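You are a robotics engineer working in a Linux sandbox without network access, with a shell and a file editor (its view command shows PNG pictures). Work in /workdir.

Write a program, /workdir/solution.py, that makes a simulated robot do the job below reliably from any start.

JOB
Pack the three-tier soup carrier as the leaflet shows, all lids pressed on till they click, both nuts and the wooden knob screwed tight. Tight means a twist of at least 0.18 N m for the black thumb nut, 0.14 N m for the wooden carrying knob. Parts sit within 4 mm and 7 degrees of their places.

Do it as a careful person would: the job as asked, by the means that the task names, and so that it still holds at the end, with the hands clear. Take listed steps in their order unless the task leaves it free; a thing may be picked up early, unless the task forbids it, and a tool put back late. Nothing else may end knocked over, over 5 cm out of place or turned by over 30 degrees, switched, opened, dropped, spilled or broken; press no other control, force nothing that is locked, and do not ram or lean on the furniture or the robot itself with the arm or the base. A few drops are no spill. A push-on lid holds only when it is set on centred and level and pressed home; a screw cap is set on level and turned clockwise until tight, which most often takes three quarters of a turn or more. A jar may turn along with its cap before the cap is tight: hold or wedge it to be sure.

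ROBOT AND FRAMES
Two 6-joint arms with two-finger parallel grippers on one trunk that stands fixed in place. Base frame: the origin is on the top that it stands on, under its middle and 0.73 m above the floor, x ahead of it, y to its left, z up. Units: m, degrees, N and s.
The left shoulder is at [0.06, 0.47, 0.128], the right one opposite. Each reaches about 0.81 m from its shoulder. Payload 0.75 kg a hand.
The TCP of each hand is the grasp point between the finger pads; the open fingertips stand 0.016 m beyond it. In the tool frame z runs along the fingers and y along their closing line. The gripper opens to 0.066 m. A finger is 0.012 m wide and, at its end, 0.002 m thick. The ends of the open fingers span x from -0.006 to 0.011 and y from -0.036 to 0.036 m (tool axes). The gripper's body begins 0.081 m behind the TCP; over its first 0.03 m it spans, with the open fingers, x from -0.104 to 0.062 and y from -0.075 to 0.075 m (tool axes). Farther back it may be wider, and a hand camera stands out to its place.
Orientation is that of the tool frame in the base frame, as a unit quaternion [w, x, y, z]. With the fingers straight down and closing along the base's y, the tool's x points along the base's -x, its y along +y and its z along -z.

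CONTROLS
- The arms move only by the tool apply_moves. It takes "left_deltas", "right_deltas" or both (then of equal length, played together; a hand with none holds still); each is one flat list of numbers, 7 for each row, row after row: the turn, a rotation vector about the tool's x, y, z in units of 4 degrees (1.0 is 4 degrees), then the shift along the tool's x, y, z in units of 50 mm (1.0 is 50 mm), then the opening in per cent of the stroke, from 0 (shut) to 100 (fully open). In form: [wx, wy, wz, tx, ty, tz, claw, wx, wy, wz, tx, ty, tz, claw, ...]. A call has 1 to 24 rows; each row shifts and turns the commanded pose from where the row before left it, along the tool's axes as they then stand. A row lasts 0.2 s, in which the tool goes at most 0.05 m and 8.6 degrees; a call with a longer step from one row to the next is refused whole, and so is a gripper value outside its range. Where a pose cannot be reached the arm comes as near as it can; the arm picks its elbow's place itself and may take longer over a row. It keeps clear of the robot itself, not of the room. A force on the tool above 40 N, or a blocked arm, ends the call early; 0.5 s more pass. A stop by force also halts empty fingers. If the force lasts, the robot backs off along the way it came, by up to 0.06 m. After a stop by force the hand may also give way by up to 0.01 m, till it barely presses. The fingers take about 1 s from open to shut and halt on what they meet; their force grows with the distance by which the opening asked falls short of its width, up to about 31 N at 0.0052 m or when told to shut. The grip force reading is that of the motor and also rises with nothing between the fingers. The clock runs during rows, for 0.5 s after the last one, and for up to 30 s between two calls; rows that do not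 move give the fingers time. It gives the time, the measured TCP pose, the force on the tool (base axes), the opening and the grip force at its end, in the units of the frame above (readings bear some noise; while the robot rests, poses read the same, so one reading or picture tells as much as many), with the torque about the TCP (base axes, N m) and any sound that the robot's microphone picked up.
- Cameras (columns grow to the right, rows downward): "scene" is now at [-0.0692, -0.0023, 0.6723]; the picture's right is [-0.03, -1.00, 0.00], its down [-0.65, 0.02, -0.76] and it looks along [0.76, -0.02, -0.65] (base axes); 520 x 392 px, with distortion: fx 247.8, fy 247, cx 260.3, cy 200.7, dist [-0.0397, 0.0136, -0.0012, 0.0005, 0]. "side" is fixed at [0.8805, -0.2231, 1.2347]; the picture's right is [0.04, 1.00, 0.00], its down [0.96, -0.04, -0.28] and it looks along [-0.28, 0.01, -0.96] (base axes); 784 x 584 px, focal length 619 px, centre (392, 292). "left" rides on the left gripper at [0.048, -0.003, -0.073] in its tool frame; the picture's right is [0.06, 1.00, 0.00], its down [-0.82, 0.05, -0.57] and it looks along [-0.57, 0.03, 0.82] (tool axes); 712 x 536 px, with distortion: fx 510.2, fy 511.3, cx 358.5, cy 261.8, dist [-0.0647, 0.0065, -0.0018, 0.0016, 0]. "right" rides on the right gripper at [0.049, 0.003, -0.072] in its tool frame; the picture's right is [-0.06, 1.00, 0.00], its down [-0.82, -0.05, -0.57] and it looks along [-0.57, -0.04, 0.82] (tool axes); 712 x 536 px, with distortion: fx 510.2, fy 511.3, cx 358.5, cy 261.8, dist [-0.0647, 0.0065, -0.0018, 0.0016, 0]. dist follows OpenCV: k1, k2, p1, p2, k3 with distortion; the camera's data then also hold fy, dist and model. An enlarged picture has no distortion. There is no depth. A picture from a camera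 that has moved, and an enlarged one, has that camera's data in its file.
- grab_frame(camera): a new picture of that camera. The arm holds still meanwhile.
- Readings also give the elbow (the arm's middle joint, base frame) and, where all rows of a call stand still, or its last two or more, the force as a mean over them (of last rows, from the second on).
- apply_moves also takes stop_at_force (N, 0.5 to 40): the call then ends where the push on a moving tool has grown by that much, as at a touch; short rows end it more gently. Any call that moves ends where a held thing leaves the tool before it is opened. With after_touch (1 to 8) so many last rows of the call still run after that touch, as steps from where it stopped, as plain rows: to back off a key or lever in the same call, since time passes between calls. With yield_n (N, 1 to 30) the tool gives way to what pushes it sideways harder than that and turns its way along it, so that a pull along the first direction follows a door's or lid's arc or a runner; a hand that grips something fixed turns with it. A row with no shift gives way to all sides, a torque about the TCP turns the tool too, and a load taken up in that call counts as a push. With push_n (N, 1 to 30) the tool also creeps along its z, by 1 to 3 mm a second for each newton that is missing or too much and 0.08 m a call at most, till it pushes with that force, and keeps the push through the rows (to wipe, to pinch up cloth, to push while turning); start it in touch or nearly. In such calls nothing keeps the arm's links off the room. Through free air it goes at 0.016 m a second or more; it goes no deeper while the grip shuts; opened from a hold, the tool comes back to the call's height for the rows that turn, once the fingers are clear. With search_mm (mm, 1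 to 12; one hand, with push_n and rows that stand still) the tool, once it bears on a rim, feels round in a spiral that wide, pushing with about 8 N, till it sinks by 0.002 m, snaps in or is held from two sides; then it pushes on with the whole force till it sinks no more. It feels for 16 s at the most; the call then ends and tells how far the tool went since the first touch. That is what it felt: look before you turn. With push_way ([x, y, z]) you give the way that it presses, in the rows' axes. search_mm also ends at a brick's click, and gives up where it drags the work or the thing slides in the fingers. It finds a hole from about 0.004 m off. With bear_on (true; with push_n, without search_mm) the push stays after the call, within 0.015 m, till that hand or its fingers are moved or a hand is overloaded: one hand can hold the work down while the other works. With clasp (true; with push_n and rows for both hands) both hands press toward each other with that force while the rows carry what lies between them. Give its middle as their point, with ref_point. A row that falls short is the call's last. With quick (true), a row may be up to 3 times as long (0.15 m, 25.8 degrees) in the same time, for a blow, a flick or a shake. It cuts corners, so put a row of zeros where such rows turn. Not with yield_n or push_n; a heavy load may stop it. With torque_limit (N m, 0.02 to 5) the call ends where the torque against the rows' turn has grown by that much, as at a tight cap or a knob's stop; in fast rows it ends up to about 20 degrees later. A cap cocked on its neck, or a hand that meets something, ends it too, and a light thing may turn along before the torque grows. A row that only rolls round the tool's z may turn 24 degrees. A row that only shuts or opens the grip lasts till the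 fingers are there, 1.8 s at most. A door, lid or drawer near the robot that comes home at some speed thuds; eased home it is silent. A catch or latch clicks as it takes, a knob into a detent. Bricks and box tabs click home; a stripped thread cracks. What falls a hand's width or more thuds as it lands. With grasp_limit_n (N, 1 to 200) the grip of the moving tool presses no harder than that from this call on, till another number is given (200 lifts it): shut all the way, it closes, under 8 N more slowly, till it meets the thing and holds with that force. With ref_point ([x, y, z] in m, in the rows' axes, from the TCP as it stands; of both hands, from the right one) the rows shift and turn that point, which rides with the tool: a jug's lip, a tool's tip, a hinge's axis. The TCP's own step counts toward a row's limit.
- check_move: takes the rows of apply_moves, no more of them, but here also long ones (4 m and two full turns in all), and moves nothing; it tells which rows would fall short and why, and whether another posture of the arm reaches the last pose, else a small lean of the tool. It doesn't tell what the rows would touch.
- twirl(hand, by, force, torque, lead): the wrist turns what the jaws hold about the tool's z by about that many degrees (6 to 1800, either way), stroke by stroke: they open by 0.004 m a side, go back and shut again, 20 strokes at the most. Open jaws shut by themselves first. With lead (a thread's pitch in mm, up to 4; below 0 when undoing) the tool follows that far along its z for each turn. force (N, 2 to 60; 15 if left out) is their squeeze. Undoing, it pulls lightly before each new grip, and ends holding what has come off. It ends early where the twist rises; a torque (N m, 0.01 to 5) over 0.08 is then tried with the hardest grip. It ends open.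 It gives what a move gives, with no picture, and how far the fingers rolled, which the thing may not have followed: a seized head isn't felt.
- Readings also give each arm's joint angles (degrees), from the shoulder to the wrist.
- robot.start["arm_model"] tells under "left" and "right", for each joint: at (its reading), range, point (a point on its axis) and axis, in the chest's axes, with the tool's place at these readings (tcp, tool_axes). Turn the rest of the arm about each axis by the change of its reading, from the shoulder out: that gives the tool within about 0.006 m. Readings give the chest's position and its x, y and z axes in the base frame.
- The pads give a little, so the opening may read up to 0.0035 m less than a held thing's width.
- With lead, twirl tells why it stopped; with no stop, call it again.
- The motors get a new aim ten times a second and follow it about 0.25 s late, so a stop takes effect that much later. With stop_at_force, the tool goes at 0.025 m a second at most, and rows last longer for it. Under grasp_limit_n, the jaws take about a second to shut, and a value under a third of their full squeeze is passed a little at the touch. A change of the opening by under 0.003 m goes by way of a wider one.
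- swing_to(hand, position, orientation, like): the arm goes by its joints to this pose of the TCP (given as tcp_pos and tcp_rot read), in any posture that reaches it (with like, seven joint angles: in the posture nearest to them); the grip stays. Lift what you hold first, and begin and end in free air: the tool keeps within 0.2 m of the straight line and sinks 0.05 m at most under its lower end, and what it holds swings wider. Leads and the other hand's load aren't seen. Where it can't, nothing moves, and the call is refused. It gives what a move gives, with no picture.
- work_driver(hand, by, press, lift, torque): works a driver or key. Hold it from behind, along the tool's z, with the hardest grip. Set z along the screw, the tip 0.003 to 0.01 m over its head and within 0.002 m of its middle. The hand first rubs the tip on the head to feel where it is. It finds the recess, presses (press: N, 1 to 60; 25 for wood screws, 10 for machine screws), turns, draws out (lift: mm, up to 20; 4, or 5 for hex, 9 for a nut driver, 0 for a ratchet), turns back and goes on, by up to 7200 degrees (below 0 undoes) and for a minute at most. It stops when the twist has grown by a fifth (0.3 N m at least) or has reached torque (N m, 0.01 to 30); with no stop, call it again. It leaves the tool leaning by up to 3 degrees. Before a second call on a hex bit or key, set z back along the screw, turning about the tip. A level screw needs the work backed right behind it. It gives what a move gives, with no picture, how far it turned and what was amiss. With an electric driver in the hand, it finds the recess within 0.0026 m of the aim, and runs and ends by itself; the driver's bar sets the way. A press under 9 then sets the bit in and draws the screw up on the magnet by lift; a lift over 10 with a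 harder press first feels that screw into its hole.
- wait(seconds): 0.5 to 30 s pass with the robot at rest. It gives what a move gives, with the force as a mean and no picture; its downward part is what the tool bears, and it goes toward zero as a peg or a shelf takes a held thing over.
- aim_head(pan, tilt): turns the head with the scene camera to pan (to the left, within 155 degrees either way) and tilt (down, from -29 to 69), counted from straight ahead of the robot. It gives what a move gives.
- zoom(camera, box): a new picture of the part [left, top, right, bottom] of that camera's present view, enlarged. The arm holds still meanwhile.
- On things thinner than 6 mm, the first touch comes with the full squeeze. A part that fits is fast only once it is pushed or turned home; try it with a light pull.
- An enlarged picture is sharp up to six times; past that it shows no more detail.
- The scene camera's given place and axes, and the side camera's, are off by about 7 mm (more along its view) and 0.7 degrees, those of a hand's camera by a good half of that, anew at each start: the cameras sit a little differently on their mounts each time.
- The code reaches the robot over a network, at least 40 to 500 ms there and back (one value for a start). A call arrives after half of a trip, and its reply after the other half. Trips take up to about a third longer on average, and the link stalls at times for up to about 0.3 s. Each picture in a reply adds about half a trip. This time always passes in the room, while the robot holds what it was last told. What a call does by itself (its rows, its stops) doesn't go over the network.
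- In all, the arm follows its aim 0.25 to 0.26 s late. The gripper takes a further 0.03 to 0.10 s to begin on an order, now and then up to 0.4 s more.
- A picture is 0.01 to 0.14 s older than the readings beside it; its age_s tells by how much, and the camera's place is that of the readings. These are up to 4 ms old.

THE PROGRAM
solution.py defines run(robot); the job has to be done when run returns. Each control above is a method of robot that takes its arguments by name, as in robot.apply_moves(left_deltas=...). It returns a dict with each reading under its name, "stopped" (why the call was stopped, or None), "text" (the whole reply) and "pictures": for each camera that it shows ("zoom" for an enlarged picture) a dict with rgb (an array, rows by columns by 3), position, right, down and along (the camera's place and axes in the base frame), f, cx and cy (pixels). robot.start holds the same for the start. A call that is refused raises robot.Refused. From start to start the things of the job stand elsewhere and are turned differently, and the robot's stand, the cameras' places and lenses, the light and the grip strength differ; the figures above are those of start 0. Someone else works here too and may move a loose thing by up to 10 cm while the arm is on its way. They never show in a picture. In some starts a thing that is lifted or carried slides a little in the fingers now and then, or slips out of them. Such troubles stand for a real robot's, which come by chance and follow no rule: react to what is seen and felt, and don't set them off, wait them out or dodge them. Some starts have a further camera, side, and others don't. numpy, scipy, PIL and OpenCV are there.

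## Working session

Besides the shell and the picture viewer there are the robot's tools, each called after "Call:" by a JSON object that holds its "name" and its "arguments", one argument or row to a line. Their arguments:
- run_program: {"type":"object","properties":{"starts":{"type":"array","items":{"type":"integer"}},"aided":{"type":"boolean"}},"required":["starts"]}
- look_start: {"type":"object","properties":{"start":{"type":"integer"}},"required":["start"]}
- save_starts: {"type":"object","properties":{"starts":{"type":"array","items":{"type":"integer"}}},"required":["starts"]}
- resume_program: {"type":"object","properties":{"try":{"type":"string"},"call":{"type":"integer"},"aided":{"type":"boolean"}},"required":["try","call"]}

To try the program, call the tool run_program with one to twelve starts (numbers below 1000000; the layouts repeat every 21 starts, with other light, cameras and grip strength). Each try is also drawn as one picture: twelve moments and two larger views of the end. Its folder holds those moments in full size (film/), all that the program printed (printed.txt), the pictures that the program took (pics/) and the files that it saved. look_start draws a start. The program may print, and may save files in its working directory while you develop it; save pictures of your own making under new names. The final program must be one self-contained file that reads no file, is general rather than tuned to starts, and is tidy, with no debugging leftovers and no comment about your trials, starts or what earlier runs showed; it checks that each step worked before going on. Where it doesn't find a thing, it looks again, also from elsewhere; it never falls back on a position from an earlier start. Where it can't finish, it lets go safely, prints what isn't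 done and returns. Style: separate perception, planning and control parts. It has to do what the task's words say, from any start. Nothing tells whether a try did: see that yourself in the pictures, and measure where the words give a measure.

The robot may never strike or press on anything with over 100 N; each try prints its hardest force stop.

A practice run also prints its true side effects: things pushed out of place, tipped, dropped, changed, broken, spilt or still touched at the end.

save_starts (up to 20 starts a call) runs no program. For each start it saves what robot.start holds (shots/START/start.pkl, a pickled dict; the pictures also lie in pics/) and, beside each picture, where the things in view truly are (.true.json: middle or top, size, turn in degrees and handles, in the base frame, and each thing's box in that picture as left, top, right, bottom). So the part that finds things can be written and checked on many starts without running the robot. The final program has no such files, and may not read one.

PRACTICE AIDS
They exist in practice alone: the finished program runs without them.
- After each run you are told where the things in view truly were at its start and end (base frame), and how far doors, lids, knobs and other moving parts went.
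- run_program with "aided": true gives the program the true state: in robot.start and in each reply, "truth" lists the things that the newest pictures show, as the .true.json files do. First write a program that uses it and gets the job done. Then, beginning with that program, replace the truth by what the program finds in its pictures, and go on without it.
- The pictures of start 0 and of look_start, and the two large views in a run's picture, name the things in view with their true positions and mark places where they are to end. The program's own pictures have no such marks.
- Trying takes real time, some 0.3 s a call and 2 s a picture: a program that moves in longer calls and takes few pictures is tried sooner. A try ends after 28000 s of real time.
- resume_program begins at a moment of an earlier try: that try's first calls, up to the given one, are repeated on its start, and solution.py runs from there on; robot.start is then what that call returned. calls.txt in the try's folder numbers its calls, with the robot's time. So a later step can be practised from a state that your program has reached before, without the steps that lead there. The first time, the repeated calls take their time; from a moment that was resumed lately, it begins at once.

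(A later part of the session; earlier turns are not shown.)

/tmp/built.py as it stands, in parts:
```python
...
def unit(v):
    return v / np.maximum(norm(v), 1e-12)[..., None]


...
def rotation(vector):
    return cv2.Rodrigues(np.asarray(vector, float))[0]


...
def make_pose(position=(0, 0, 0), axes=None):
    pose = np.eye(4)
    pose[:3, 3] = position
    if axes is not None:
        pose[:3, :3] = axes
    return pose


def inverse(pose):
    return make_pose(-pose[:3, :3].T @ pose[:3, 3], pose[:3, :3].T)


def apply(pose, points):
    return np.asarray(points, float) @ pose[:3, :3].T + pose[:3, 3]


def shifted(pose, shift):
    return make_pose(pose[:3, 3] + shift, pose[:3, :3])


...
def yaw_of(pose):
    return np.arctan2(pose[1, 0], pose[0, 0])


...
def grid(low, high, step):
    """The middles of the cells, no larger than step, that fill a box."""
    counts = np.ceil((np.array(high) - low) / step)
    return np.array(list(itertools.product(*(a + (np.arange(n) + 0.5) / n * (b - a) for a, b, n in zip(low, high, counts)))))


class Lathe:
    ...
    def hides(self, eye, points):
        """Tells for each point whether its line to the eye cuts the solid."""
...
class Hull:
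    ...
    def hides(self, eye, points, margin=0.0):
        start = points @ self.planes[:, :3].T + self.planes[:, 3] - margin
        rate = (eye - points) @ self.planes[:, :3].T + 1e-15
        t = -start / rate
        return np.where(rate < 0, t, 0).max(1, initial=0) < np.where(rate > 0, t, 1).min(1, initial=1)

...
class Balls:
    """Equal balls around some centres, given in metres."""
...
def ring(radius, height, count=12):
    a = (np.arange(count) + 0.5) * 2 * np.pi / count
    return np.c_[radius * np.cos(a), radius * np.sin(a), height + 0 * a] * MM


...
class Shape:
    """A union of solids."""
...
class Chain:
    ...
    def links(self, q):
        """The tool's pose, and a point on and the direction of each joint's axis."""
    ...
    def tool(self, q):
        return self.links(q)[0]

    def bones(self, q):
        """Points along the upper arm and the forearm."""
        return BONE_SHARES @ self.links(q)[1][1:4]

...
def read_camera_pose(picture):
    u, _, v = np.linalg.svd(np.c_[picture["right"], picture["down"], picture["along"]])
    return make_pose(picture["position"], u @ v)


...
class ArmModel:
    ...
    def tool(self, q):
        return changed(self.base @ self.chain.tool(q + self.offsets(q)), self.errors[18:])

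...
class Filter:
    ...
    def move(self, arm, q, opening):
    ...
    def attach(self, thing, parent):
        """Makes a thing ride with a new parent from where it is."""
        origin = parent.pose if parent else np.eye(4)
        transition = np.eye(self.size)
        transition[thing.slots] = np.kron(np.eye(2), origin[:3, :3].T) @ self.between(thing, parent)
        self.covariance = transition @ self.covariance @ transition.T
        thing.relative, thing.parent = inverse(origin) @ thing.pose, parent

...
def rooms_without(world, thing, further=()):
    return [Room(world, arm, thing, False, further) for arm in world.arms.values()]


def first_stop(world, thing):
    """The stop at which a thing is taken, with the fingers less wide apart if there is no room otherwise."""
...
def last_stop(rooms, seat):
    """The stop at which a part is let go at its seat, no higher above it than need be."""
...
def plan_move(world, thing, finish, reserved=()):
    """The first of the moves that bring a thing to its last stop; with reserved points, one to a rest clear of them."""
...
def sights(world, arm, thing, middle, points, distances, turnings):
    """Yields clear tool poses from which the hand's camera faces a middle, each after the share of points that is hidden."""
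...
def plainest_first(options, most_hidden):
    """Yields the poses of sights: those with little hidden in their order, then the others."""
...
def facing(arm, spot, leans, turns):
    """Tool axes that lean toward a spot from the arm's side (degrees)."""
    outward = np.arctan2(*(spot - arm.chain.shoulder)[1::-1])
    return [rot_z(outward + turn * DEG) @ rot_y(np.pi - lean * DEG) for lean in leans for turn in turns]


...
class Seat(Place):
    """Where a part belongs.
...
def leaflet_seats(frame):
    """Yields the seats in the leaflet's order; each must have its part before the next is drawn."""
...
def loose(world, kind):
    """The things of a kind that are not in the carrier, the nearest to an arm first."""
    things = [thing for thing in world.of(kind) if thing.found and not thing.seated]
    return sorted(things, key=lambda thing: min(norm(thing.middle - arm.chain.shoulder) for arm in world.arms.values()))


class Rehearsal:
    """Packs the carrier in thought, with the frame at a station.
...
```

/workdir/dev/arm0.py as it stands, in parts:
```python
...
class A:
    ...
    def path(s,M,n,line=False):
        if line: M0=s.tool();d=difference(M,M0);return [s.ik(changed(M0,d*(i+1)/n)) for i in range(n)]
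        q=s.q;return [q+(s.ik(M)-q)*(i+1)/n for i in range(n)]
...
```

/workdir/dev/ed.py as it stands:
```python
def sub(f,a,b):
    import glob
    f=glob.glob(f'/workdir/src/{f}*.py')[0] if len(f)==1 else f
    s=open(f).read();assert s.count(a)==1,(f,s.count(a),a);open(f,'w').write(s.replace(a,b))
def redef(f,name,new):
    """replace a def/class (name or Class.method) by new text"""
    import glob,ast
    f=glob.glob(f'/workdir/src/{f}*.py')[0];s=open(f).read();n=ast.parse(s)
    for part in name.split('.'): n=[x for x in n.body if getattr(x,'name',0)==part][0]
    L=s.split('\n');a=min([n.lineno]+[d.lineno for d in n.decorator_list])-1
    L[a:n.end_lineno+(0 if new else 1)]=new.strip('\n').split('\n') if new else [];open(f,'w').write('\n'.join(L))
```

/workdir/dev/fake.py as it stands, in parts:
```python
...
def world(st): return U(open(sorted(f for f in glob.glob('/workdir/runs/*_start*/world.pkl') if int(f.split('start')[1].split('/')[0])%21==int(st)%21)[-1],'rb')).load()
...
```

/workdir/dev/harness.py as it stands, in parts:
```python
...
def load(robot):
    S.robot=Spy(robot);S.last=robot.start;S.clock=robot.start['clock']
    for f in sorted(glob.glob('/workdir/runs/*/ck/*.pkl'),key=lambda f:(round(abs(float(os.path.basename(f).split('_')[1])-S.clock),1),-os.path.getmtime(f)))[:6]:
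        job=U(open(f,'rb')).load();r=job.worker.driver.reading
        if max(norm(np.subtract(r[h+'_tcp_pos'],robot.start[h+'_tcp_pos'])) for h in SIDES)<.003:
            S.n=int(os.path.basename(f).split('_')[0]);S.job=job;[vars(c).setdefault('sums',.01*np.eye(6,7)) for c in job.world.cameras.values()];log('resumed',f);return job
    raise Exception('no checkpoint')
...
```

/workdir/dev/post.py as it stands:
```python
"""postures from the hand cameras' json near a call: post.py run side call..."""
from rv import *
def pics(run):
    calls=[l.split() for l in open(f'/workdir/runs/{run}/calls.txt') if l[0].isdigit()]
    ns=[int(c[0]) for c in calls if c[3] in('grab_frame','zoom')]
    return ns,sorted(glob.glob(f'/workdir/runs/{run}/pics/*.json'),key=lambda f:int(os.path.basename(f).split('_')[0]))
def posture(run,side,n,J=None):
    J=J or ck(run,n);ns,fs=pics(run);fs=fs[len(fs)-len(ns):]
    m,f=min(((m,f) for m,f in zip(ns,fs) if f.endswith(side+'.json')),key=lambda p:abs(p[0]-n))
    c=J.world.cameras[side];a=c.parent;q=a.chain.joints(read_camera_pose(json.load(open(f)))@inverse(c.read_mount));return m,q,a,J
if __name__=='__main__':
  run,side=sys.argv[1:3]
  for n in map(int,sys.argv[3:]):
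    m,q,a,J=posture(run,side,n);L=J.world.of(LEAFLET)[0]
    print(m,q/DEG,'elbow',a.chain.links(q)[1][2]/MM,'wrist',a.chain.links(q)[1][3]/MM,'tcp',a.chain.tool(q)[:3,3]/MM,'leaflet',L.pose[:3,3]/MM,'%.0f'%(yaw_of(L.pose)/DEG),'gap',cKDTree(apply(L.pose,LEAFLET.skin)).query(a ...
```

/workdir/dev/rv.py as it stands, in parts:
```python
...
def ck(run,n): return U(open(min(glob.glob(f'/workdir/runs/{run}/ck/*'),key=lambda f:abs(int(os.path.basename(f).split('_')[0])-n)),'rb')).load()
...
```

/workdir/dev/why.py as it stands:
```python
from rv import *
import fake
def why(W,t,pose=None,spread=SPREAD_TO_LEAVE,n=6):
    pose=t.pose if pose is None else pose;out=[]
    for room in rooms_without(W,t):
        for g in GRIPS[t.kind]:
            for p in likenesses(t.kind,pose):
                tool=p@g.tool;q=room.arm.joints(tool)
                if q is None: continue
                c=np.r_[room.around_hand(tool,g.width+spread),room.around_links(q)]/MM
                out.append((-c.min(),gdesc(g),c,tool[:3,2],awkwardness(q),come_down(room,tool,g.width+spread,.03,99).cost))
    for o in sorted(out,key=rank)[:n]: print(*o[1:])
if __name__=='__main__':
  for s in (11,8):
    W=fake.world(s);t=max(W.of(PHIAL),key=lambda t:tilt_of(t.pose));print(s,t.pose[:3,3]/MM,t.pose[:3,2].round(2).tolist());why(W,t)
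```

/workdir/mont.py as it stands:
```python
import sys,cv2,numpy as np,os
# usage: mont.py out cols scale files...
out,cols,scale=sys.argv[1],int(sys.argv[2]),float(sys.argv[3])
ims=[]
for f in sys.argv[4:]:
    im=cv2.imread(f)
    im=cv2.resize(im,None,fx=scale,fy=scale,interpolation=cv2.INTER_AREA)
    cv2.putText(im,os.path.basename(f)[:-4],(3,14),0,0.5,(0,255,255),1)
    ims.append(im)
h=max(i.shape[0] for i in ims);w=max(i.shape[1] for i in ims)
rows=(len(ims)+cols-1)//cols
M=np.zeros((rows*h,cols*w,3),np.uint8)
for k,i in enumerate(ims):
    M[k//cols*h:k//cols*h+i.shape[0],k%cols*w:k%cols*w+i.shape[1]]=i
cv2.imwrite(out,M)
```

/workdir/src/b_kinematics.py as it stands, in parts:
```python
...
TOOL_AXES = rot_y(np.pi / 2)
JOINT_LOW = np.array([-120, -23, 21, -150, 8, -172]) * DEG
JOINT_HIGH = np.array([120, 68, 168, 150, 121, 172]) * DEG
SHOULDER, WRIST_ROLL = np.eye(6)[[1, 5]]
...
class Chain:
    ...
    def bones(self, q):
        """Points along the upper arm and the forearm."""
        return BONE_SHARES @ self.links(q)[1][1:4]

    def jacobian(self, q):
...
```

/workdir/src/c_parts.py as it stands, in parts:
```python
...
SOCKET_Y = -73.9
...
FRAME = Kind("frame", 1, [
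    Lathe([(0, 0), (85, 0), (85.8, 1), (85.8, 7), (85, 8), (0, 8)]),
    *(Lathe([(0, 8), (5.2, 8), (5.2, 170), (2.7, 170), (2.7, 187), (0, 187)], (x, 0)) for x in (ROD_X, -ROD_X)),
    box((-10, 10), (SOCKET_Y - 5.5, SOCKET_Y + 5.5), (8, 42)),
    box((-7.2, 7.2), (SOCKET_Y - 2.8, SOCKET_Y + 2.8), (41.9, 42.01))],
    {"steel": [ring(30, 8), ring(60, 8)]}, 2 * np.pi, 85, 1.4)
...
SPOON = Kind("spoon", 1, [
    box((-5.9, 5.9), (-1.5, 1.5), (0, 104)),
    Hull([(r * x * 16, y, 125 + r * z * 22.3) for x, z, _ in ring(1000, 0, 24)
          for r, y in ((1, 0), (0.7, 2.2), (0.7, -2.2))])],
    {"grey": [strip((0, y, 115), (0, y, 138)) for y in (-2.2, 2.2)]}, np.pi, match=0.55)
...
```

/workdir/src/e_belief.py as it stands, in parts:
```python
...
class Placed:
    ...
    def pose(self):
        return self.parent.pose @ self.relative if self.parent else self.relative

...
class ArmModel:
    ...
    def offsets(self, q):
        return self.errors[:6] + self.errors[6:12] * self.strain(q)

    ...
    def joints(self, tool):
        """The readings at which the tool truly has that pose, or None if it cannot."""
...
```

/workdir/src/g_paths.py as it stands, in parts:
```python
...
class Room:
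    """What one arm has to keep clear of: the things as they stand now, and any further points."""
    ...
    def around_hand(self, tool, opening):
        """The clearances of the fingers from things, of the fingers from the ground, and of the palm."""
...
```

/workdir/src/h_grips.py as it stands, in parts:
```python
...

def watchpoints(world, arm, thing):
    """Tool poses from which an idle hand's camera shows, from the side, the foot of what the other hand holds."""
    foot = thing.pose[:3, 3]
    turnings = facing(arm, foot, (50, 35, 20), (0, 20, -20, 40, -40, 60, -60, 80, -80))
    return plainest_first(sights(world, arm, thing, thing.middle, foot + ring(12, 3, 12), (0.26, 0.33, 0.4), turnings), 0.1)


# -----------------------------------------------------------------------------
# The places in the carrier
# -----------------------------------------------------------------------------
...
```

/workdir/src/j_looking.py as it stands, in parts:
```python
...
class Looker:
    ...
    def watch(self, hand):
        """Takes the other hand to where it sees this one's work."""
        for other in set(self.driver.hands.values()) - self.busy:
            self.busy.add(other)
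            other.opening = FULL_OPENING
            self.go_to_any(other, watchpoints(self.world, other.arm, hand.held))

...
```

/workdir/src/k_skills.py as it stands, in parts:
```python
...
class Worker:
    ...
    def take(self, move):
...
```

View /tmp/m.png

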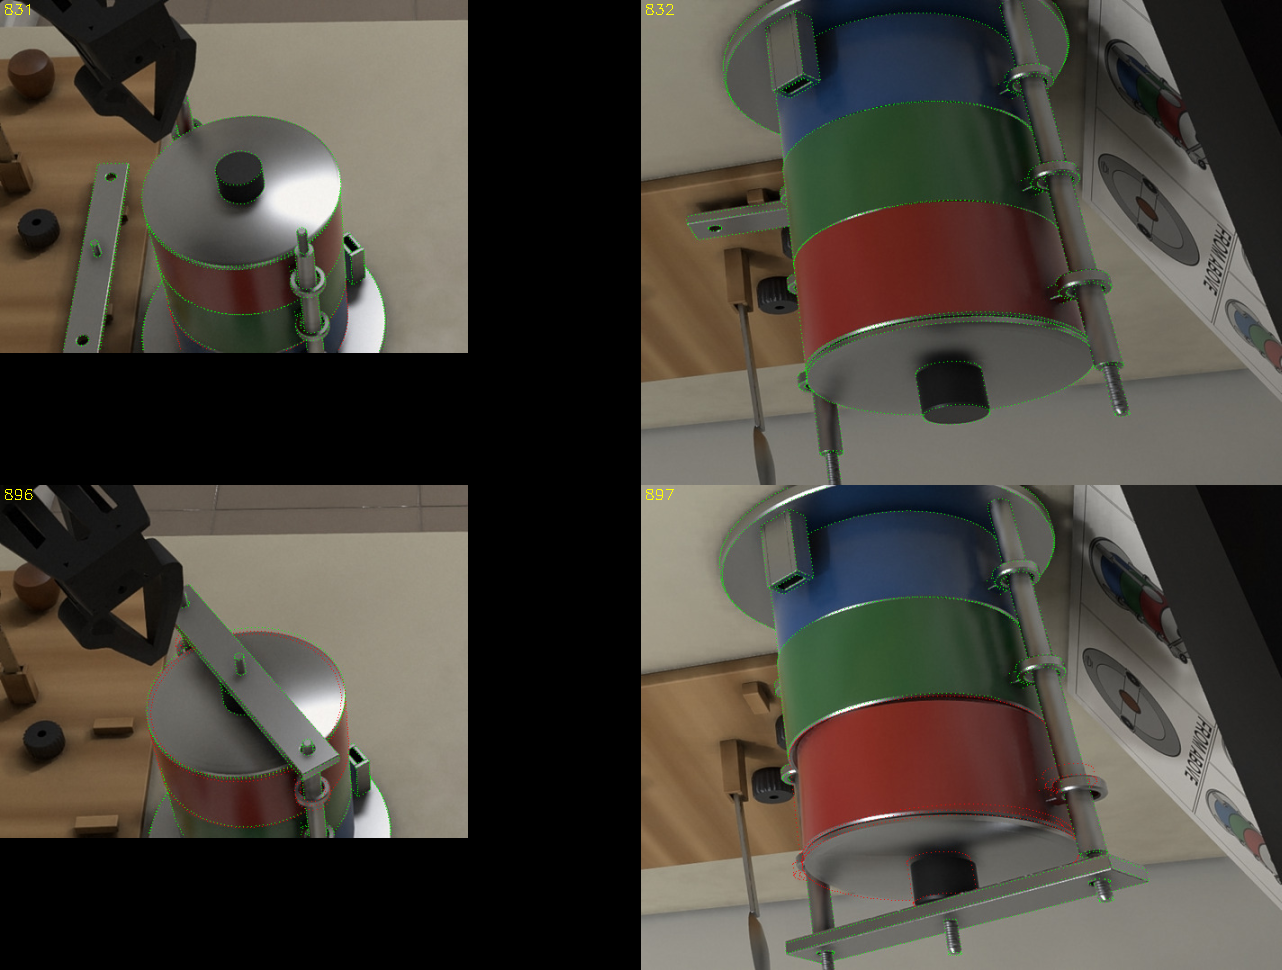

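```bash
cd /workdir; python -c "
import cv2
for f in ['runs/036_start27/film.png','runs/036_start27/film/11_1962s.png']: print(cv2.imread(f).shape)
"; python mont.py /tmp/m.png 2 0.9 runs/036_start27/film/11_1962s.png runs/036_start56/film/11*
```

```text
(1000, 1280, 3)
(400, 640, 3)
```

View /tmp/m.png

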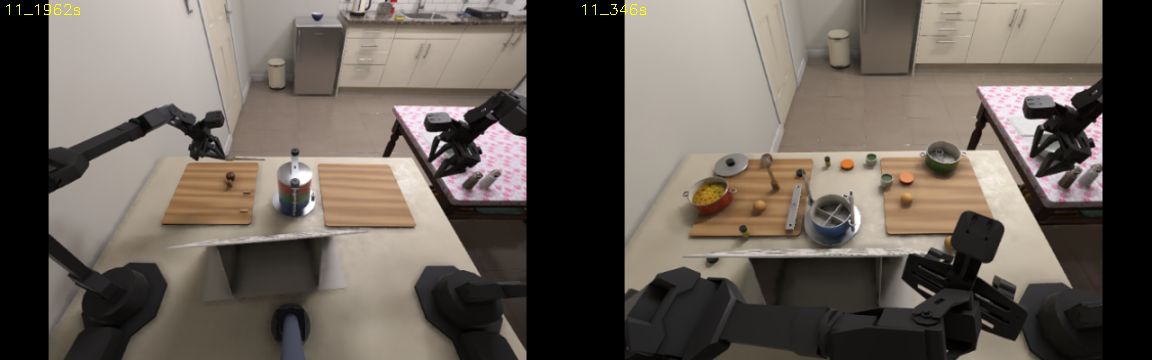

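```bash
cd /workdir; grep -n "class ArmModel" -A52 src/e_belief.py; grep -n "self.skin" src/c_parts.py; python - <<'EOF'
import cv2,glob
for s in (27,31):
    f=sorted(glob.glob(f'runs/036_start{s}/film/*'));a,b=cv2.imread(f[1]),cv2.imread(f[-1])
    r=cv2.matchTemplate(b[240:350,180:440],a[250:340,200:420],cv2.TM_CCOEFF_NORMED);print(s,cv2.minMaxLoc(r))
EOF
```

```text
88:class ArmModel:
89-    """Where a hand truly is, given the joint readings q.
90-
91-    The unknowns are the joints' offsets, their give under load, the base's
92-    pose, and a remainder that drifts as the arm moves.
93-    """
94-
95-    drift_sigmas = sigmas(0.2, 0.2, 0.04, 0.04)
96-    first_sigmas = np.r_[np.array([1, 0.5, 0.5, 3, 3, 3]) * DEG, np.array([0, 0.05, 0.1, 0.3, 0.3, 0]) * DEG,
97-                         sigmas(7, 4, 0.4, 0.1), drift_sigmas]
98-
99-    def __init__(self, chain, q):
100-        self.chain, self.q, self.opening, self.load = chain, q, FULL_OPENING, None
101-        self.errors = np.zeros(len(self.first_sigmas))
102-        self.correct(self.errors)
103-
104-    def correct(self, change):
105-        self.errors = self.errors + change
106-        shoulder = make_pose(self.chain.shoulder)
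107-        self.base = changed(shoulder, self.errors[12:18]) @ inverse(shoulder)
108-        self.pose = self.tool(self.q)
109-
110-    def strain(self, q):
111-        return self.chain.weight_torques(q, self.load) - USUAL_TORQUES
112-
113-    def offsets(self, q):
114-        return self.errors[:6] + self.errors[6:12] * self.strain(q)
115-
116-    def tool(self, q):
117-        return changed(self.base @ self.chain.tool(q + self.offsets(q)), self.errors[18:])
118-
119-    def joints(self, tool):
120-        """The readings at which the tool truly has that pose, or None if it cannot."""
121-        q = self.chain.joints(inverse(self.base) @ changed(tool, -self.errors[18:]))
122-        if q is not None:
123-            q = q - self.offsets(q - self.errors[:6])
124-            if np.all((q > JOINT_LOW) & (q < JOINT_HIGH)):
125-                return q
126-        return None
127-
128-    def nearest_joints(self, tool, most_lean=5 * DEG):
129-        """As joints; but where need be, the tool leans a little about its load or its tip."""
130-        pivot = make_pose(apply(tool, self.load[1] if self.load else TIP))
131-        axis = unit(np.cross(UP, pivot[:3, 3] - self.chain.shoulder))
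132-        for lean in sorted(np.linspace(-most_lean, most_lean, 15), key=abs):
133-            if (q := self.joints(pivot @ make_pose(axes=rotation(axis * lean)) @ inverse(pivot) @ tool)) is not None:
134-                return q
135-        return None
136-
137-    def lowered(self, q, depth):
138-        """The posture in which the shoulder alone has taken the tool down by depth."""
139-        return q - SHOULDER * depth / self.chain.jacobian(q)[2, 1]
140-
30:        self.skin = self.shape.surface(max(2.5 * MM, self.shape.radius / 45), 12 * MM)
27 (0.4961344003677368, 0.9703376889228821, (0, 0), (19, 11))
31 (0.4557649493217468, 0.8922358751296997, (0, 0), (17, 18))
```

```bash
cd /workdir; grep -n "bones\|LINK_RADIUS\|BONE_SH" src/*.py | cut -c1-170; sed -n 141,150p src/e_belief.py; cat > /tmp/t.py <<'EOF'
from post import *
def gaps(a,q,L):
    _,P,A=a.chain.links(q+a.offsets(q));P=apply(a.base,P);s=np.linspace(0,1,31)[:,None]
    T=cKDTree(apply(L.pose,LEAFLET.skin));up=P[1]+s*(P[2]-P[1]);fo=P[2]+s*(P[3]-P[2]);w=np.interp(s,[0,.2,.67,1],[.032,.032,.005,.005])
    return [T.query(np.vstack([b+A[1]*ww,b-A[1]*ww,b]))[0].min()/MM for b,ww in((up,.032),(fo,w))]
for run,side,ns in (('036_start27','left',[1161]),('036_start31','left',[1260,1324]),('036_start31','right',[69,273,276])):
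    for n in ns:
        m,q,a,J=posture(run,side,n);print(run,m,np.array(gaps(a,q,J.world.of(LEAFLET)[0])))
for s in (23,27,28,29,30,31,32,38,41,42,54,56):
    run=f'036_start{s}';J=ck(run,600);out=[]
    for side in SIDES:
        c=J.world.cameras[side];a=c.parent;G=[]
        for f in glob.glob(f'runs/{run}/pics/*_{side}.json'):
            q=a.chain.joints(read_camera_pose(json.load(open(f)))@inverse(c.read_mount))
            if q is not None: G.append((*gaps(a,q,J.world.of(LEAFLET)[0]),int(os.path.basename(f).split('_')[0])))
        G=np.array(G);out+=[side,G[G[:,0].argmin()][[0,2]],G[G[:,1].argmin()][[1,2]]]
    print(s,J.world.of(LEAFLET)[0].pose[:2,3]/MM,*out)
EOF
./py /tmp/t.py
```

```text
src/b_kinematics.py:14:LINK_RADIUS = 0.04
src/b_kinematics.py:15:BONE_SHARES = np.vstack([np.linspace([1, 0, 0], [0, 1, 0], 7, endpoint=False), np.linspace([0, 1, 0], [0, 0, 1], 9)])
src/b_kinematics.py:73:    def bones(self, q):
src/b_kinematics.py:75:        return BONE_SHARES @ self.links(q)[1][1:4]
src/e_belief.py:150:        return [*hand_solids(self.pose, self.opening), (Shape(Balls(self.chain.bones(self.q), LINK_RADIUS)), self.base)]
src/g_paths.py:14:LINK_SKIN = unit(grid([-1] * 3, [1] * 3, 0.5)) * LINK_RADIUS
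src/g_paths.py:32:            points += [bone + LINK_SKIN for bone in other.chain.bones(other.q)]
src/g_paths.py:60:        bones = self.arm.chain.bones(q)[4:]
src/g_paths.py:61:        gaps = self.tree.query(bones, distance_upper_bound=FAR + LINK_RADIUS)[0]
src/g_paths.py:62:        return min(gaps.min(), self.wall - bones[:, 1].max() - 0.015) - LINK_RADIUS
    def slopes(self, size):
        jacobian = self.chain.jacobian(self.q + self.offsets(self.q))
        slopes = np.zeros((6, size))
        slopes[:, self.slots] = np.c_[jacobian, jacobian * self.strain(self.q),
                                      lever(self.pose[:3, 3] - self.chain.shoulder), np.eye(6)]
        return slopes

    def solids(self):
        """The hand's and the arm's shapes, each with its pose."""
        return [*hand_solids(self.pose, self.opening), (Shape(Balls(self.chain.bones(self.q), LINK_RADIUS)), self.base)]
036_start27 1161 [29.9 55.3]
036_start31 1260 [32.9 33.7]
036_start31 1324 [33.9 34.9]
036_start31 69 [34.3 26.7]
036_start31 273 [16.2 13.7]
036_start31 276 [13.4  9.2]
23 [281.2  23.3] left [ 41.5 627.0] [ 54.1 627.0] right [ 52.8 436.0] [ 47.2 436.0]
27 [269.5  52.5] left [   2.4 1242.0] [  24.8 1242.0] right [ 76.2 652.0] [ 63.1 652.0]
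28 [311.5 -42.6] left [  74.2 1150.0] [ 55.9 816.0] right [ 29.3 264.0] [ 44.7 264.0]
29 [298.9 -89.1] left [ 90.6 881.0] [43.5 80.0] right [ 17.6 395.0] [ 58.2 433.0]
30 [322.4  40.1] left [  45.3 1149.0] [  55.3 1149.0] right [ 54.7 327.0] [ 34.1 339.0]
31 [304.7  16.9] left [  31.7 1318.0] [  32.3 1318.0] right [  7.9 331.0] [  2.1 331.0]
32 [321.9  72.4] left [ 12.7 657.0] [ 52.6 657.0] right [ 98.6 208.0] [ 64.1 516.0]
38 [261.8  76.5] left [ 23.3 396.0] [ 77.2 396.0] right [146.8 290.0] [ 94.5 487.0]
41 [310.7 -31.5] left [ 49.2 588.0] [ 37.9 588.0] right [ 34.1 283.0] [ 42.2 283.0]
42 [303.5 -16.1] left [  36.4 1078.0] [  32.6 1078.0] right [ 27.5 624.0] [ 28.6 624.0]
54 [317.4  10.5] left [  31.0 1103.0] [  31.3 1103.0] right [ 54.3 515.0] [ 45.9 721.0]
56 [273.5  81.7] left [49.9 77.0] [ 77.8 179.0] right [172.1 147.0] [117.0 126.0]
```

```bash
cd /workdir; W=120 ./lr 036 23 1045 1103 | grep -v "nut\|stroke"; for s in 28 29 30 31 32 41 42 54; do echo "== $s $(awk '/MOVE spoon/{f=1} /MOVE knob/{f=0} f' runs/036_start$s/log.txt | grep -E 'MOVE|gate|letgo|SEAT spoon T' | sed -E 's/^([0-9]+) [0-9]+s +/\1 /; s/MOVE spoon (.*) cost.*/\1/; s/gate ([TF])[a-z]+/\1/' | tr '\n' ';' | cut -c1-520)"; done
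```

```text
1055 MOVE spoon left pitch 20 at [-0.9 0.0 147.7] cost 0.2/3.4 [488.8 232.3 9.3] tilt 1 -> [423.2 16.3 12.0] SEAT
1058 see left spoon ok q0.60 v0.75 s3.1 [1.1 1.7 1.6 0.0 -1.4 0.1] +1
1062 fingers [4.7]
1064 see left spoon BAD q0.00 v0.00 s0.0 [0.0 0.0 0.0 0.0 0.0 0.0] +0
1065 see scene spoon ok q0.63 v1.00 s3.3 [2.7 -2.9 -5.1 -2.6 3.2 2.6] +2
1066 see right spoon BAD q0.34 v0.77 s1.3 [0.7 -0.3 0.3 0.1 -0.3 -1.7] +0
1068 see left spoon BAD q0.00 v0.00 s0.0 [0.0 0.0 0.0 0.0 0.0 0.0] +0 yoke q0.40 v0.79 s1
1069 see scene spoon ok q0.56 v0.47 s1.2 [0.1 -1.5 0.6 0.4 0.3 0.4] +6
1070 see right spoon BAD q0.65 v0.14 s1.3 [0.0 1.1 0.1 -0.1 -0.6 -1.0] +6 yoke q0.50 v0.76 s2
1073 see left spoon BAD q0.00 v0.00 s0.0 [0.0 0.0 0.0 0.0 0.0 0.0] +1
1074 see scene spoon ok q0.51 v0.41 s1.9 [1.0 -1.2 -1.0 -0.4 -0.1 0.6] +6
1087 settle 12 [-0.5 -1.2 1.5] -> [0.3 -0.2 -1.0]
1088 sink 5.5 [0.8 -1.1 -2.6] F [1.8 -1.8 4.5]
1089 sink 2.9 [0.4 -0.3 -3.5] F [-6.2 7.0 -2.7]
1090 see left spoon BAD q0.00 v0.00 s0.0 [0.0 0.0 0.0 0.0 0.0 0.0] +1
1091 see scene spoon ok q0.61 v0.34 s1.4 [0.6 -1.0 -0.5 -0.5 0.7 0.9] +6
1092 gate True [1.5 -1.5 -4.0 -0.3 0.5 0.7]
1093 settle 1 [1.6 -1.5 26.0] -> [0.2 -0.3 -0.3]
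1093 letgo [0.2 -0.3 3.7] tilt 0
1098 see left spoon BAD q0.11 v0.76 s0.8 [-0.5 -0.1 0.0 0.1 -1.1 0.2] +3
1099 see scene spoon BAD q0.26 v0.12 s1.2 [-0.0 -1.2 -0.3 1.3 -0.5 0.1] +8
1101 see left spoon BAD q0.13 v0.75 s0.7 [-1.0 -3.1 -0.4 -0.1 -1.2 2.8] +3
1102 see scene spoon BAD q0.20 v0.18 s1.3 [-3.1 -1.7 -1.4 0.7 -6.8 -1.0] +8
1103 UNABLE the spoon is not where it was ['insert', 'leave', 'inspect', 'check_standing']
== 28 1077 left pitch 30 at [-2.3 0.0 148.0];1106 T [-0.8 0.7 -3.4 0.4 0.5 -0.9];1108 letgo [0.9 0.0 3.3] tilt 0;1116 SEAT spoon True [2.1 -0.8 0.8 1.3 -2.3 0.2];
== 29 1271 left pitch 30 at [-2.3 0.0 148.0];1298 T [0.6 1.0 -4.8 0.2 -0.3 0.1];1299 letgo [0.3 -0.3 3.7] tilt 0;1307 SEAT spoon True [-0.0 2.3 -0.7 0.3 1.3 1.7];
== 30 1208 left pitch 50 at [-4.8 0.0 147.0];1244 T [-0.2 -0.1 -3.6 1.0 -0.3 2.5];1245 letgo [0.6 0.4 4.6] tilt 0;1253 SEAT spoon True [0.8 0.5 0.5 -0.3 -1.5 0.6];
== 31 1245 left pitch 30 at [2.3 -0.0 148.0];1285 T [0.4 0.4 -1.3 2.3 -0.8 -1.9];1286 letgo [-0.2 0.1 3.4] tilt 0;1294 left pitch 30 at [-2.3 0.0 148.0];1326 T [0.6 0.8 -1.1 -1.6 -0.4 0.5];1334 letgo [1.8 -11.5 30.9] tilt 3;1338 right pitch 20 at [0.0 0.9 134.7];1363 T [-0.8 -1.1 -4.8 -0.6 0.4 1.1];1364 letgo [0.2 -0.5 4.8] tilt 0;1372 SEAT spoon True [0.3 -0.9 0.6 -0.4 0.3 -2.1];
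== 32 1372 left pitch 20 at [-0.9 0.0 147.7];1406 T [0.6 -1.1 -3.4 -0.1 -0.3 0.8];1409 letgo [-0.2 -0.6 3.9] tilt 0;1417 SEAT spoon True [0.1 -0.8 0.3 0.5 -1.4 -1.4];
== 41 1115 left pitch 30 at [2.3 -0.0 148.0];1147 T [0.4 0.7 -2.9 0.4 0.1 0.8];1152 letgo [0.5 0.4 5.1] tilt 0;1160 SEAT spoon True [-1.5 -0.5 -0.3 1.4 -0.4 -0.1];
== 42 1140 left pitch 38 at [-3.3 0.0 147.9];1166 T [-0.1 0.2 -4.1 0.4 -0.0 -1.3];1168 letgo [0.7 -0.1 3.1] tilt 0;1176 SEAT spoon True [-0.0 0.3 -0.5 1.1 -0.5 1.5];
== 54 1173 left pitch 38 at [-3.3 0.0 147.9];1204 T [-0.7 0.8 -6.1 0.1 0.0 -0.7];1208 letgo [0.3 -0.1 4.3] tilt 0;1216 SEAT spoon True [-1.0 2.9 -1.2 1.5 -1.2 1.3];
```

```bash
cd /workdir; python mont.py /tmp/m.png 3 0.62 runs/036_start23/ov/{1065,1066,1070,1074,1091,1098}.jpg && echo ok
```

```text
ok
```

View /tmp/m.png

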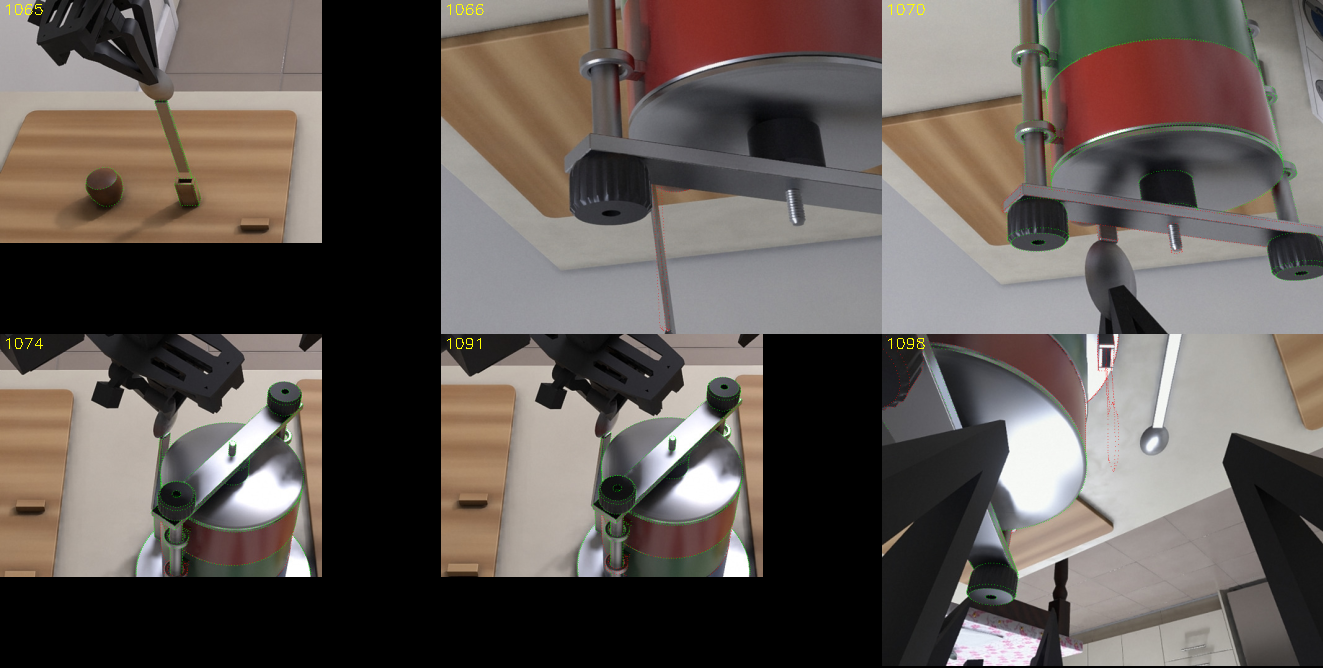

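```bash
cd /workdir; for s in 28 29 30 32 41 42 54; do echo "== $s $(awk '/MOVE spoon/{f=1} /letgo/{f=0} f' runs/036_start$s/log.txt | grep -E 'see (right|scene)' | sed -E 's/^([0-9]+) [0-9]+s +see (.)[a-z]+ spoon (.)[a-zA-Z]+ (q.... v....).*/\1\2 \3 \4/' | tr '\n' ';')"; done; grep -n "SPOON\|SOCKET\|HOLDER" src/c_parts.py | cut -c1-220; cat > /tmp/t.py <<'EOF'
from post import *
m,q,a,J=posture('036_start23','left',1073);W=J.world;W.filter.move(a,q,.004);sp=W.of(SPOON)[0];F=W.of(FRAME)[0]
sp.relative=F.pose@make_pose([0,SOCKET_Y*MM,.048]);sp.parent=None;W.filter.attach(sp,a);R=W.arms['right'];foot=sp.pose[:3,3]
for lean in (65,50,35,20,5):
  for turn in (40,60,80,100):
    print(lean,turn,[(d,round(h,2)) for d in (.16,.2,.26,.33,.4) for h,p in sights(W,R,sp,sp.middle,foot+ring(12,3,12),[d],facing(R,foot,[lean],[turn]))],end='; ')
  print()
EOF
./py /tmp/t.py | sed 's/np.float64//g'
```

```text
== 28 1088s o q0.68 v1.00;1089r o q0.56 v0.84;1092s o q0.64 v1.00;1093r o q0.56 v0.18;1097s o q0.80 v0.33;1098r o q0.74 v0.72;1105s o q0.83 v0.26;1106r o q0.74 v0.66;
== 29 1281s o q0.68 v1.00;1282r o q0.69 v0.80;1285s o q0.67 v0.24;1289s o q0.67 v0.19;1290r o q0.72 v1.00;1297s B q0.00 v0.00;1298r o q0.70 v0.92;
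== 30 1220s o q0.60 v1.00;1221r o q0.76 v0.70;1224s o q0.83 v0.24;1225r o q0.75 v1.00;1229s o q0.80 v0.18;1230r o q0.74 v1.00;1243s B q0.00 v0.00;1244r o q0.71 v0.94;
== 32 1382s o q0.55 v1.00;1383r o q0.51 v0.62;1386s o q0.67 v0.73;1387r B q0.46 v0.13;1391s o q0.65 v0.70;1392r o q0.78 v0.68;1405s o q0.66 v0.63;1406r o q0.80 v0.59;
== 41 1125s o q0.60 v1.00;1126r o q0.56 v0.58;1130s o q0.69 v1.00;1131r o q0.80 v1.00;1135s o q0.69 v1.00;1136r o q0.63 v1.00;1146s o q0.64 v0.93;1147r o q0.64 v0.87;
== 42 1151s o q0.64 v1.00;1152r o q0.60 v1.00;1155s o q0.80 v0.32;1156r B q0.00 v0.00;1160s o q0.80 v0.23;1161r o q0.68 v1.00;1165s B q0.00 v0.00;1166r o q0.70 v0.93;
== 54 1183s o q0.60 v1.00;1184r o q0.75 v0.96;1187s o q0.76 v0.31;1188r o q0.63 v0.16;1192s o q0.71 v0.18;1193r o q0.67 v1.00;1203s B q0.00 v0.00;1204r o q0.66 v0.91;
8:SOCKET_Y = -73.9
66:    box((-10, 10), (SOCKET_Y - 5.5, SOCKET_Y + 5.5), (8, 42)),
67:    box((-7.2, 7.2), (SOCKET_Y - 2.8, SOCKET_Y + 2.8), (41.9, 42.01))],
81:SPOON = Kind("spoon", 1, [
86:SPOON_HANDLE = Kind("spoon", 1, SPOON.shape.solids[:1], {})
99:PART_KINDS = (FRAME, BLUE_TIN, GREEN_TIN, RED_TIN, STEEL_LID, YOKE, SPOON, POT_LID, POT, ROLL, KNOB, PHIAL, NUT)
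113:HOLDER = Kind("spoon holder", 1, [box((-10, 10), (-5.5, 5.5), (0, 34))],
115:HELD_SPOON = Kind("spoon holder", 1, [*HOLDER.shape.solids, *SPOON.shape.solids],
116:                  {colour: [points] for kind in (HOLDER, SPOON) for colour, points in kind.paints.items()},
65 40 [(0.26, (1.0)), (0.33, (1.0)), (0.4, (1.0))]; 65 60 [(0.26, (0.33)), (0.33, (0.33)), (0.4, (0.33))]; 65 80 []; 65 100 []; 
50 40 [(0.26, (1.0)), (0.33, (1.0)), (0.4, (1.0))]; 50 60 [(0.26, (0.33)), (0.33, (0.33)), (0.4, (0.33))]; 50 80 []; 50 100 []; 
35 40 [(0.26, (1.0)), (0.33, (1.0)), (0.4, (1.0))]; 35 60 [(0.26, (0.33))]; 35 80 []; 35 100 []; 
20 40 [(0.26, (1.0)), (0.33, (1.0))]; 20 60 []; 20 80 []; 20 100 []; 
5 40 []; 5 60 []; 5 80 []; 5 100 []; 
```

```bash
cd /workdir; cat > /tmp/e.py <<'EOF'
from ed import *
sub('b','''JOINT_LOW = np.array([-120, -23,''','''JOINT_LOW = np.array([-90, -23,''')
sub('b','''JOINT_HIGH = np.array([120, 68,''','''JOINT_HIGH = np.array([90, 68,''')
sub('b','''LINK_RADIUS = 0.04
BONE_SHARES = np.vstack([np.linspace([1, 0, 0], [0, 1, 0], 7, endpoint=False), np.linspace([0, 1, 0], [0, 0, 1], 9)])
''','''# The upper arm and the forearm are two rows of balls, side by side, which run together toward the wrist.
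LINK_RADIUS = 0.027
BONE_SHARES = np.vstack([np.linspace([1, 0, 0], [0, 1, 0], 14, endpoint=False), np.linspace([0, 1, 0], [0, 0, 1], 15)])
BONE_SPREADS = np.interp(BONE_SHARES[:, 2], [0.2, 0.67], [0.032, 0.012])
''')
sub('b','''        """Points along the upper arm and the forearm."""
        return BONE_SHARES @ self.links(q)[1][1:4]
''','''        """The middles of the balls that make up the upper arm and the forearm, from the shoulder out."""
        _, points, axes = self.links(q)
        sides = [BONE_SHARES @ points[1:4] + np.outer(way * BONE_SPREADS, axes[1]) for way in (1, -1)]
        return np.stack(sides, 1).reshape(-1, 3)
''')
sub('e','''    def solids(self):
        """The hand's and''','''    def bones(self, q):
        return apply(self.base, self.chain.bones(q + self.errors[:6]))

    def solids(self):
        """The hand's and''')
sub('e','(Shape(Balls(self.chain.bones(self.q), LINK_RADIUS)), self.base)','(Shape(Balls(self.bones(self.q), LINK_RADIUS)), np.eye(4))')
sub('g','LINK_SKIN = unit(grid([-1] * 3, [1] * 3, 0.5)) * LINK_RADIUS','LINK_SKIN = unit(grid([-1] * 3, [1] * 3, 0.5)) * LINK_RADIUS')
sub('g','other.chain.bones(other.q)','other.bones(other.q)')
sub('g','self.arm.chain.bones(q)[4:]','self.arm.bones(q)[16:]')
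sub('g','bones[:, 1].max() - 0.015)','bones[:, 1].max() - 0.012)')
redef('h','watchpoints','''
def watchpoints(world, arm, thing):
    """Tool poses from which an idle hand's camera shows, from the side, the foot of what the other hand holds."""
    foot = thing.pose[:3, 3]
    turnings = [axes @ rotation(SIGHT * roll * DEG) for roll in (0, 75, -75)
                for axes in facing(arm, foot, (50, 35, 20), (0, 20, -20, 40, -40, 60, -60, 80, -80, 100, -100))]
    points = np.vstack([foot + ring(15, 3, 12), np.linspace(foot, thing.middle, 5)[1:]])
    return plainest_first(sights(world, arm, thing, thing.middle, points, (0.26, 0.33, 0.4), turnings), 0.05)
''')
EOF
./py /tmp/e.py; cat > /tmp/t.py <<'EOF'
from post import *
m,q,a,J=posture('036_start23','left',1073);W=J.world;W.filter.move(a,q,.004);sp=W.of(SPOON)[0];F=W.of(FRAME)[0]
sp.relative=F.pose@make_pose([0,SOCKET_Y*MM,.048]);sp.parent=None;W.filter.attach(sp,a);R=W.arms['right'];foot=sp.pose[:3,3]
t=time.time()
for p in itertools.islice(watchpoints(W,R,sp),6):
    eye=apply(p,CAMERA_IN_TOOL);o=[*W.solids(but=sp),*a.solids()]
    print(eye/MM,R.joints(p)/DEG,np.any([s.hides(pl,eye,apply(sp.pose,SPOON_HANDLE.surface)) for s,pl in o],0).mean(),time.time()-t)
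from why import why
J=ck('036_start38',832);W=J.world;y=W.of(YOKE)[0];print(y.pose[:3,3]/MM,yaw_of(y.pose)/DEG,y.pose[:3,2].round(3).tolist());why(W,y,n=5);print(first_stop(W,y).costs.min())
J0=ck('036_start38',10);y0=J0.world.of(YOKE)[0];print(y0.pose[:3,3]/MM,y0.pose[:3,2].round(3).tolist(),np.array(J.plan.troubles)[-16:])
seat=Seat(YOKE,J.frame,(0,0,171),16,1.3);mv=plan_move(W,y,last_stop(rooms_without(W,y),seat));room=Room(W,mv.arm,y);print(mv.take.cost,mv.take.tool[:3,2],mv.take.rise)
for r in np.arange(0,.1,.01): T=shifted(mv.take.tool,r*UP);print(np.array(room.around_hand(T,.036))/MM,end='')
EOF
./py /tmp/t.py
```

```text
[ 521.5 -212.1  197.6] [ 22.8  37.0  56.0  47.0  88.9 -92.5] 0.0 0.2087714672088623
[ 510.4 -186.2  259.4] [ 29.5  40.3  35.8  32.2  98.4 -76.9] 0.0 0.21121525764465332
[ 493.3 -146.5  311.7] [  34.3   17.0   72.6   29.4   62.5 -153.5] 0.0 0.21348929405212402
[ 547.9 -273.6  218.1] [ 15.6  38.4  49.5  46.9  97.7 -93.3] 0.0 0.21573162078857422
[ 512.2 -190.4  362.9] [  28.1   16.7   63.2   30.0   74.0 -153.5] 0.0 0.21799755096435547
[ 574.3 -335.1  238.5] [  8.6  44.1  35.1  48.3 108.5 -91.0] 0.0 0.22019577026367188
[408.6 218.6  18.1] 1.7383131397715375 [-0.002, -0.03, 1.0]
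pitch 38 at [18.7 0.0 15.9] [ 10.0   7.5   4.1 247.3] [-0.6  0.0 -0.8] 0.6033916000904191 inf
pitch 38 at [-18.7 -0.0 15.9] [ 10.0   7.5   4.1 247.3] [-0.6  0.0 -0.8] 0.6033916000904191 inf
pitch 20 at [12.9 -0.0 18.9] [ 13.6  10.7   0.6 244.3] [-0.3  0.0 -0.9] 0.39962905484070976 inf
pitch 20 at [-12.9 0.0 18.9] [ 13.6  10.7   0.6 244.3] [-0.3  0.0 -0.9] 0.39962905484070976 inf
pitch 10 at [21.4 0.0 14.9] [ 10.6   7.6  -0.6 243.0] [-0.2  0.0 -1.0] 0.33620517532590877 inf
8.148014089812905
[408.6 218.4  18.3] [-0.001, -0.026, 1.0] [2.7 0.2 0.0 0.3 0.3 0.2 0.0 0.5 0.3 1.6 2.8 0.2 0.1 0.0 0.1 0.4]
8.039125200924017 [-0.6  0.0 -0.8] 0.1
[10.0  7.4  4.1][17.9 17.4  4.3][20.0 35.5  1.1][20.0 45.5 -1.7][20.0 55.5  3.5][20.0 65.5  3.7][20.0 75.5  2.7][20.0 85.5  4.0][20.0 95.5  4.0][ 20.0 105.5  11.7]
```

```bash
cd /workdir; cat > /tmp/t.py <<'EOF'
from post import *
from why import why
J=ck('036_start38',832);J0=ck('036_start38',10);W=J0.world;print(len(J.plan.troubles),J.frame.pose[:3,3]/MM,yaw_of(J.frame.pose)/DEG)
W.of(FRAME)[0].relative=J.plan.station
for seat in leaflet_seats(W.of(FRAME)[0]):
    seat.part=part=loose(W,seat.kind)[0]
    if seat.kind is YOKE: break
    part.relative,part.parent,part.seated=seat.pose,None,True
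why(W,part,n=3);s=first_stop(W,part);i=s.costs.argmin();print(s.costs.min(),i,len(s.costs),s.ends[i].tool[:3,2:]*[1,1000])
print(np.array(Rehearsal(J0.world,J.plan.station).troubles)) if 0 else 0
print(np.array(J.plan.troubles))
EOF
./py /tmp/t.py
```

```text
61 [357.5  94.8   0.1] 34.799531615745074
pitch 38 at [18.7 0.0 15.9] [ 10.2   7.7   4.8 247.2] [-0.6  0.0 -0.8] 0.6019541233631751 inf
pitch 38 at [-18.7 -0.0 15.9] [ 10.2   7.7   4.8 247.2] [-0.6  0.0 -0.8] 0.6019541233631748 inf
pitch 20 at [12.9 -0.0 18.9] [ 13.7  10.9   1.1 244.2] [-0.3  0.0 -0.9] 0.3950519382861384 7.80319732504972
2.703212811157501 24 160 [[ -0.6 389.9]
 [  0.0 217.4]
 [ -0.8  34.1]]
[0.5 0.2 0.0 0.1 1.4 0.0 2.4 1.6 0.0 0.1 1.5 0.0 0.2 1.7 0.0 1.1 0.2 0.0 0.1 1.0 0.0 0.1 1.1 0.0 0.5 0.9 0.0 0.4 0.9 0.0 1.8 1.5 0.0 0.2 1.4 0.0 0.3 0.2 0.0 0.6 0.1 0.0 0.1 0.4 0.0 2.7 0.2 0.0 0.3
 0.3 0.2 0.0 0.5 0.3 1.6 2.8 0.2 0.1 0.0 0.1 0.4]
```

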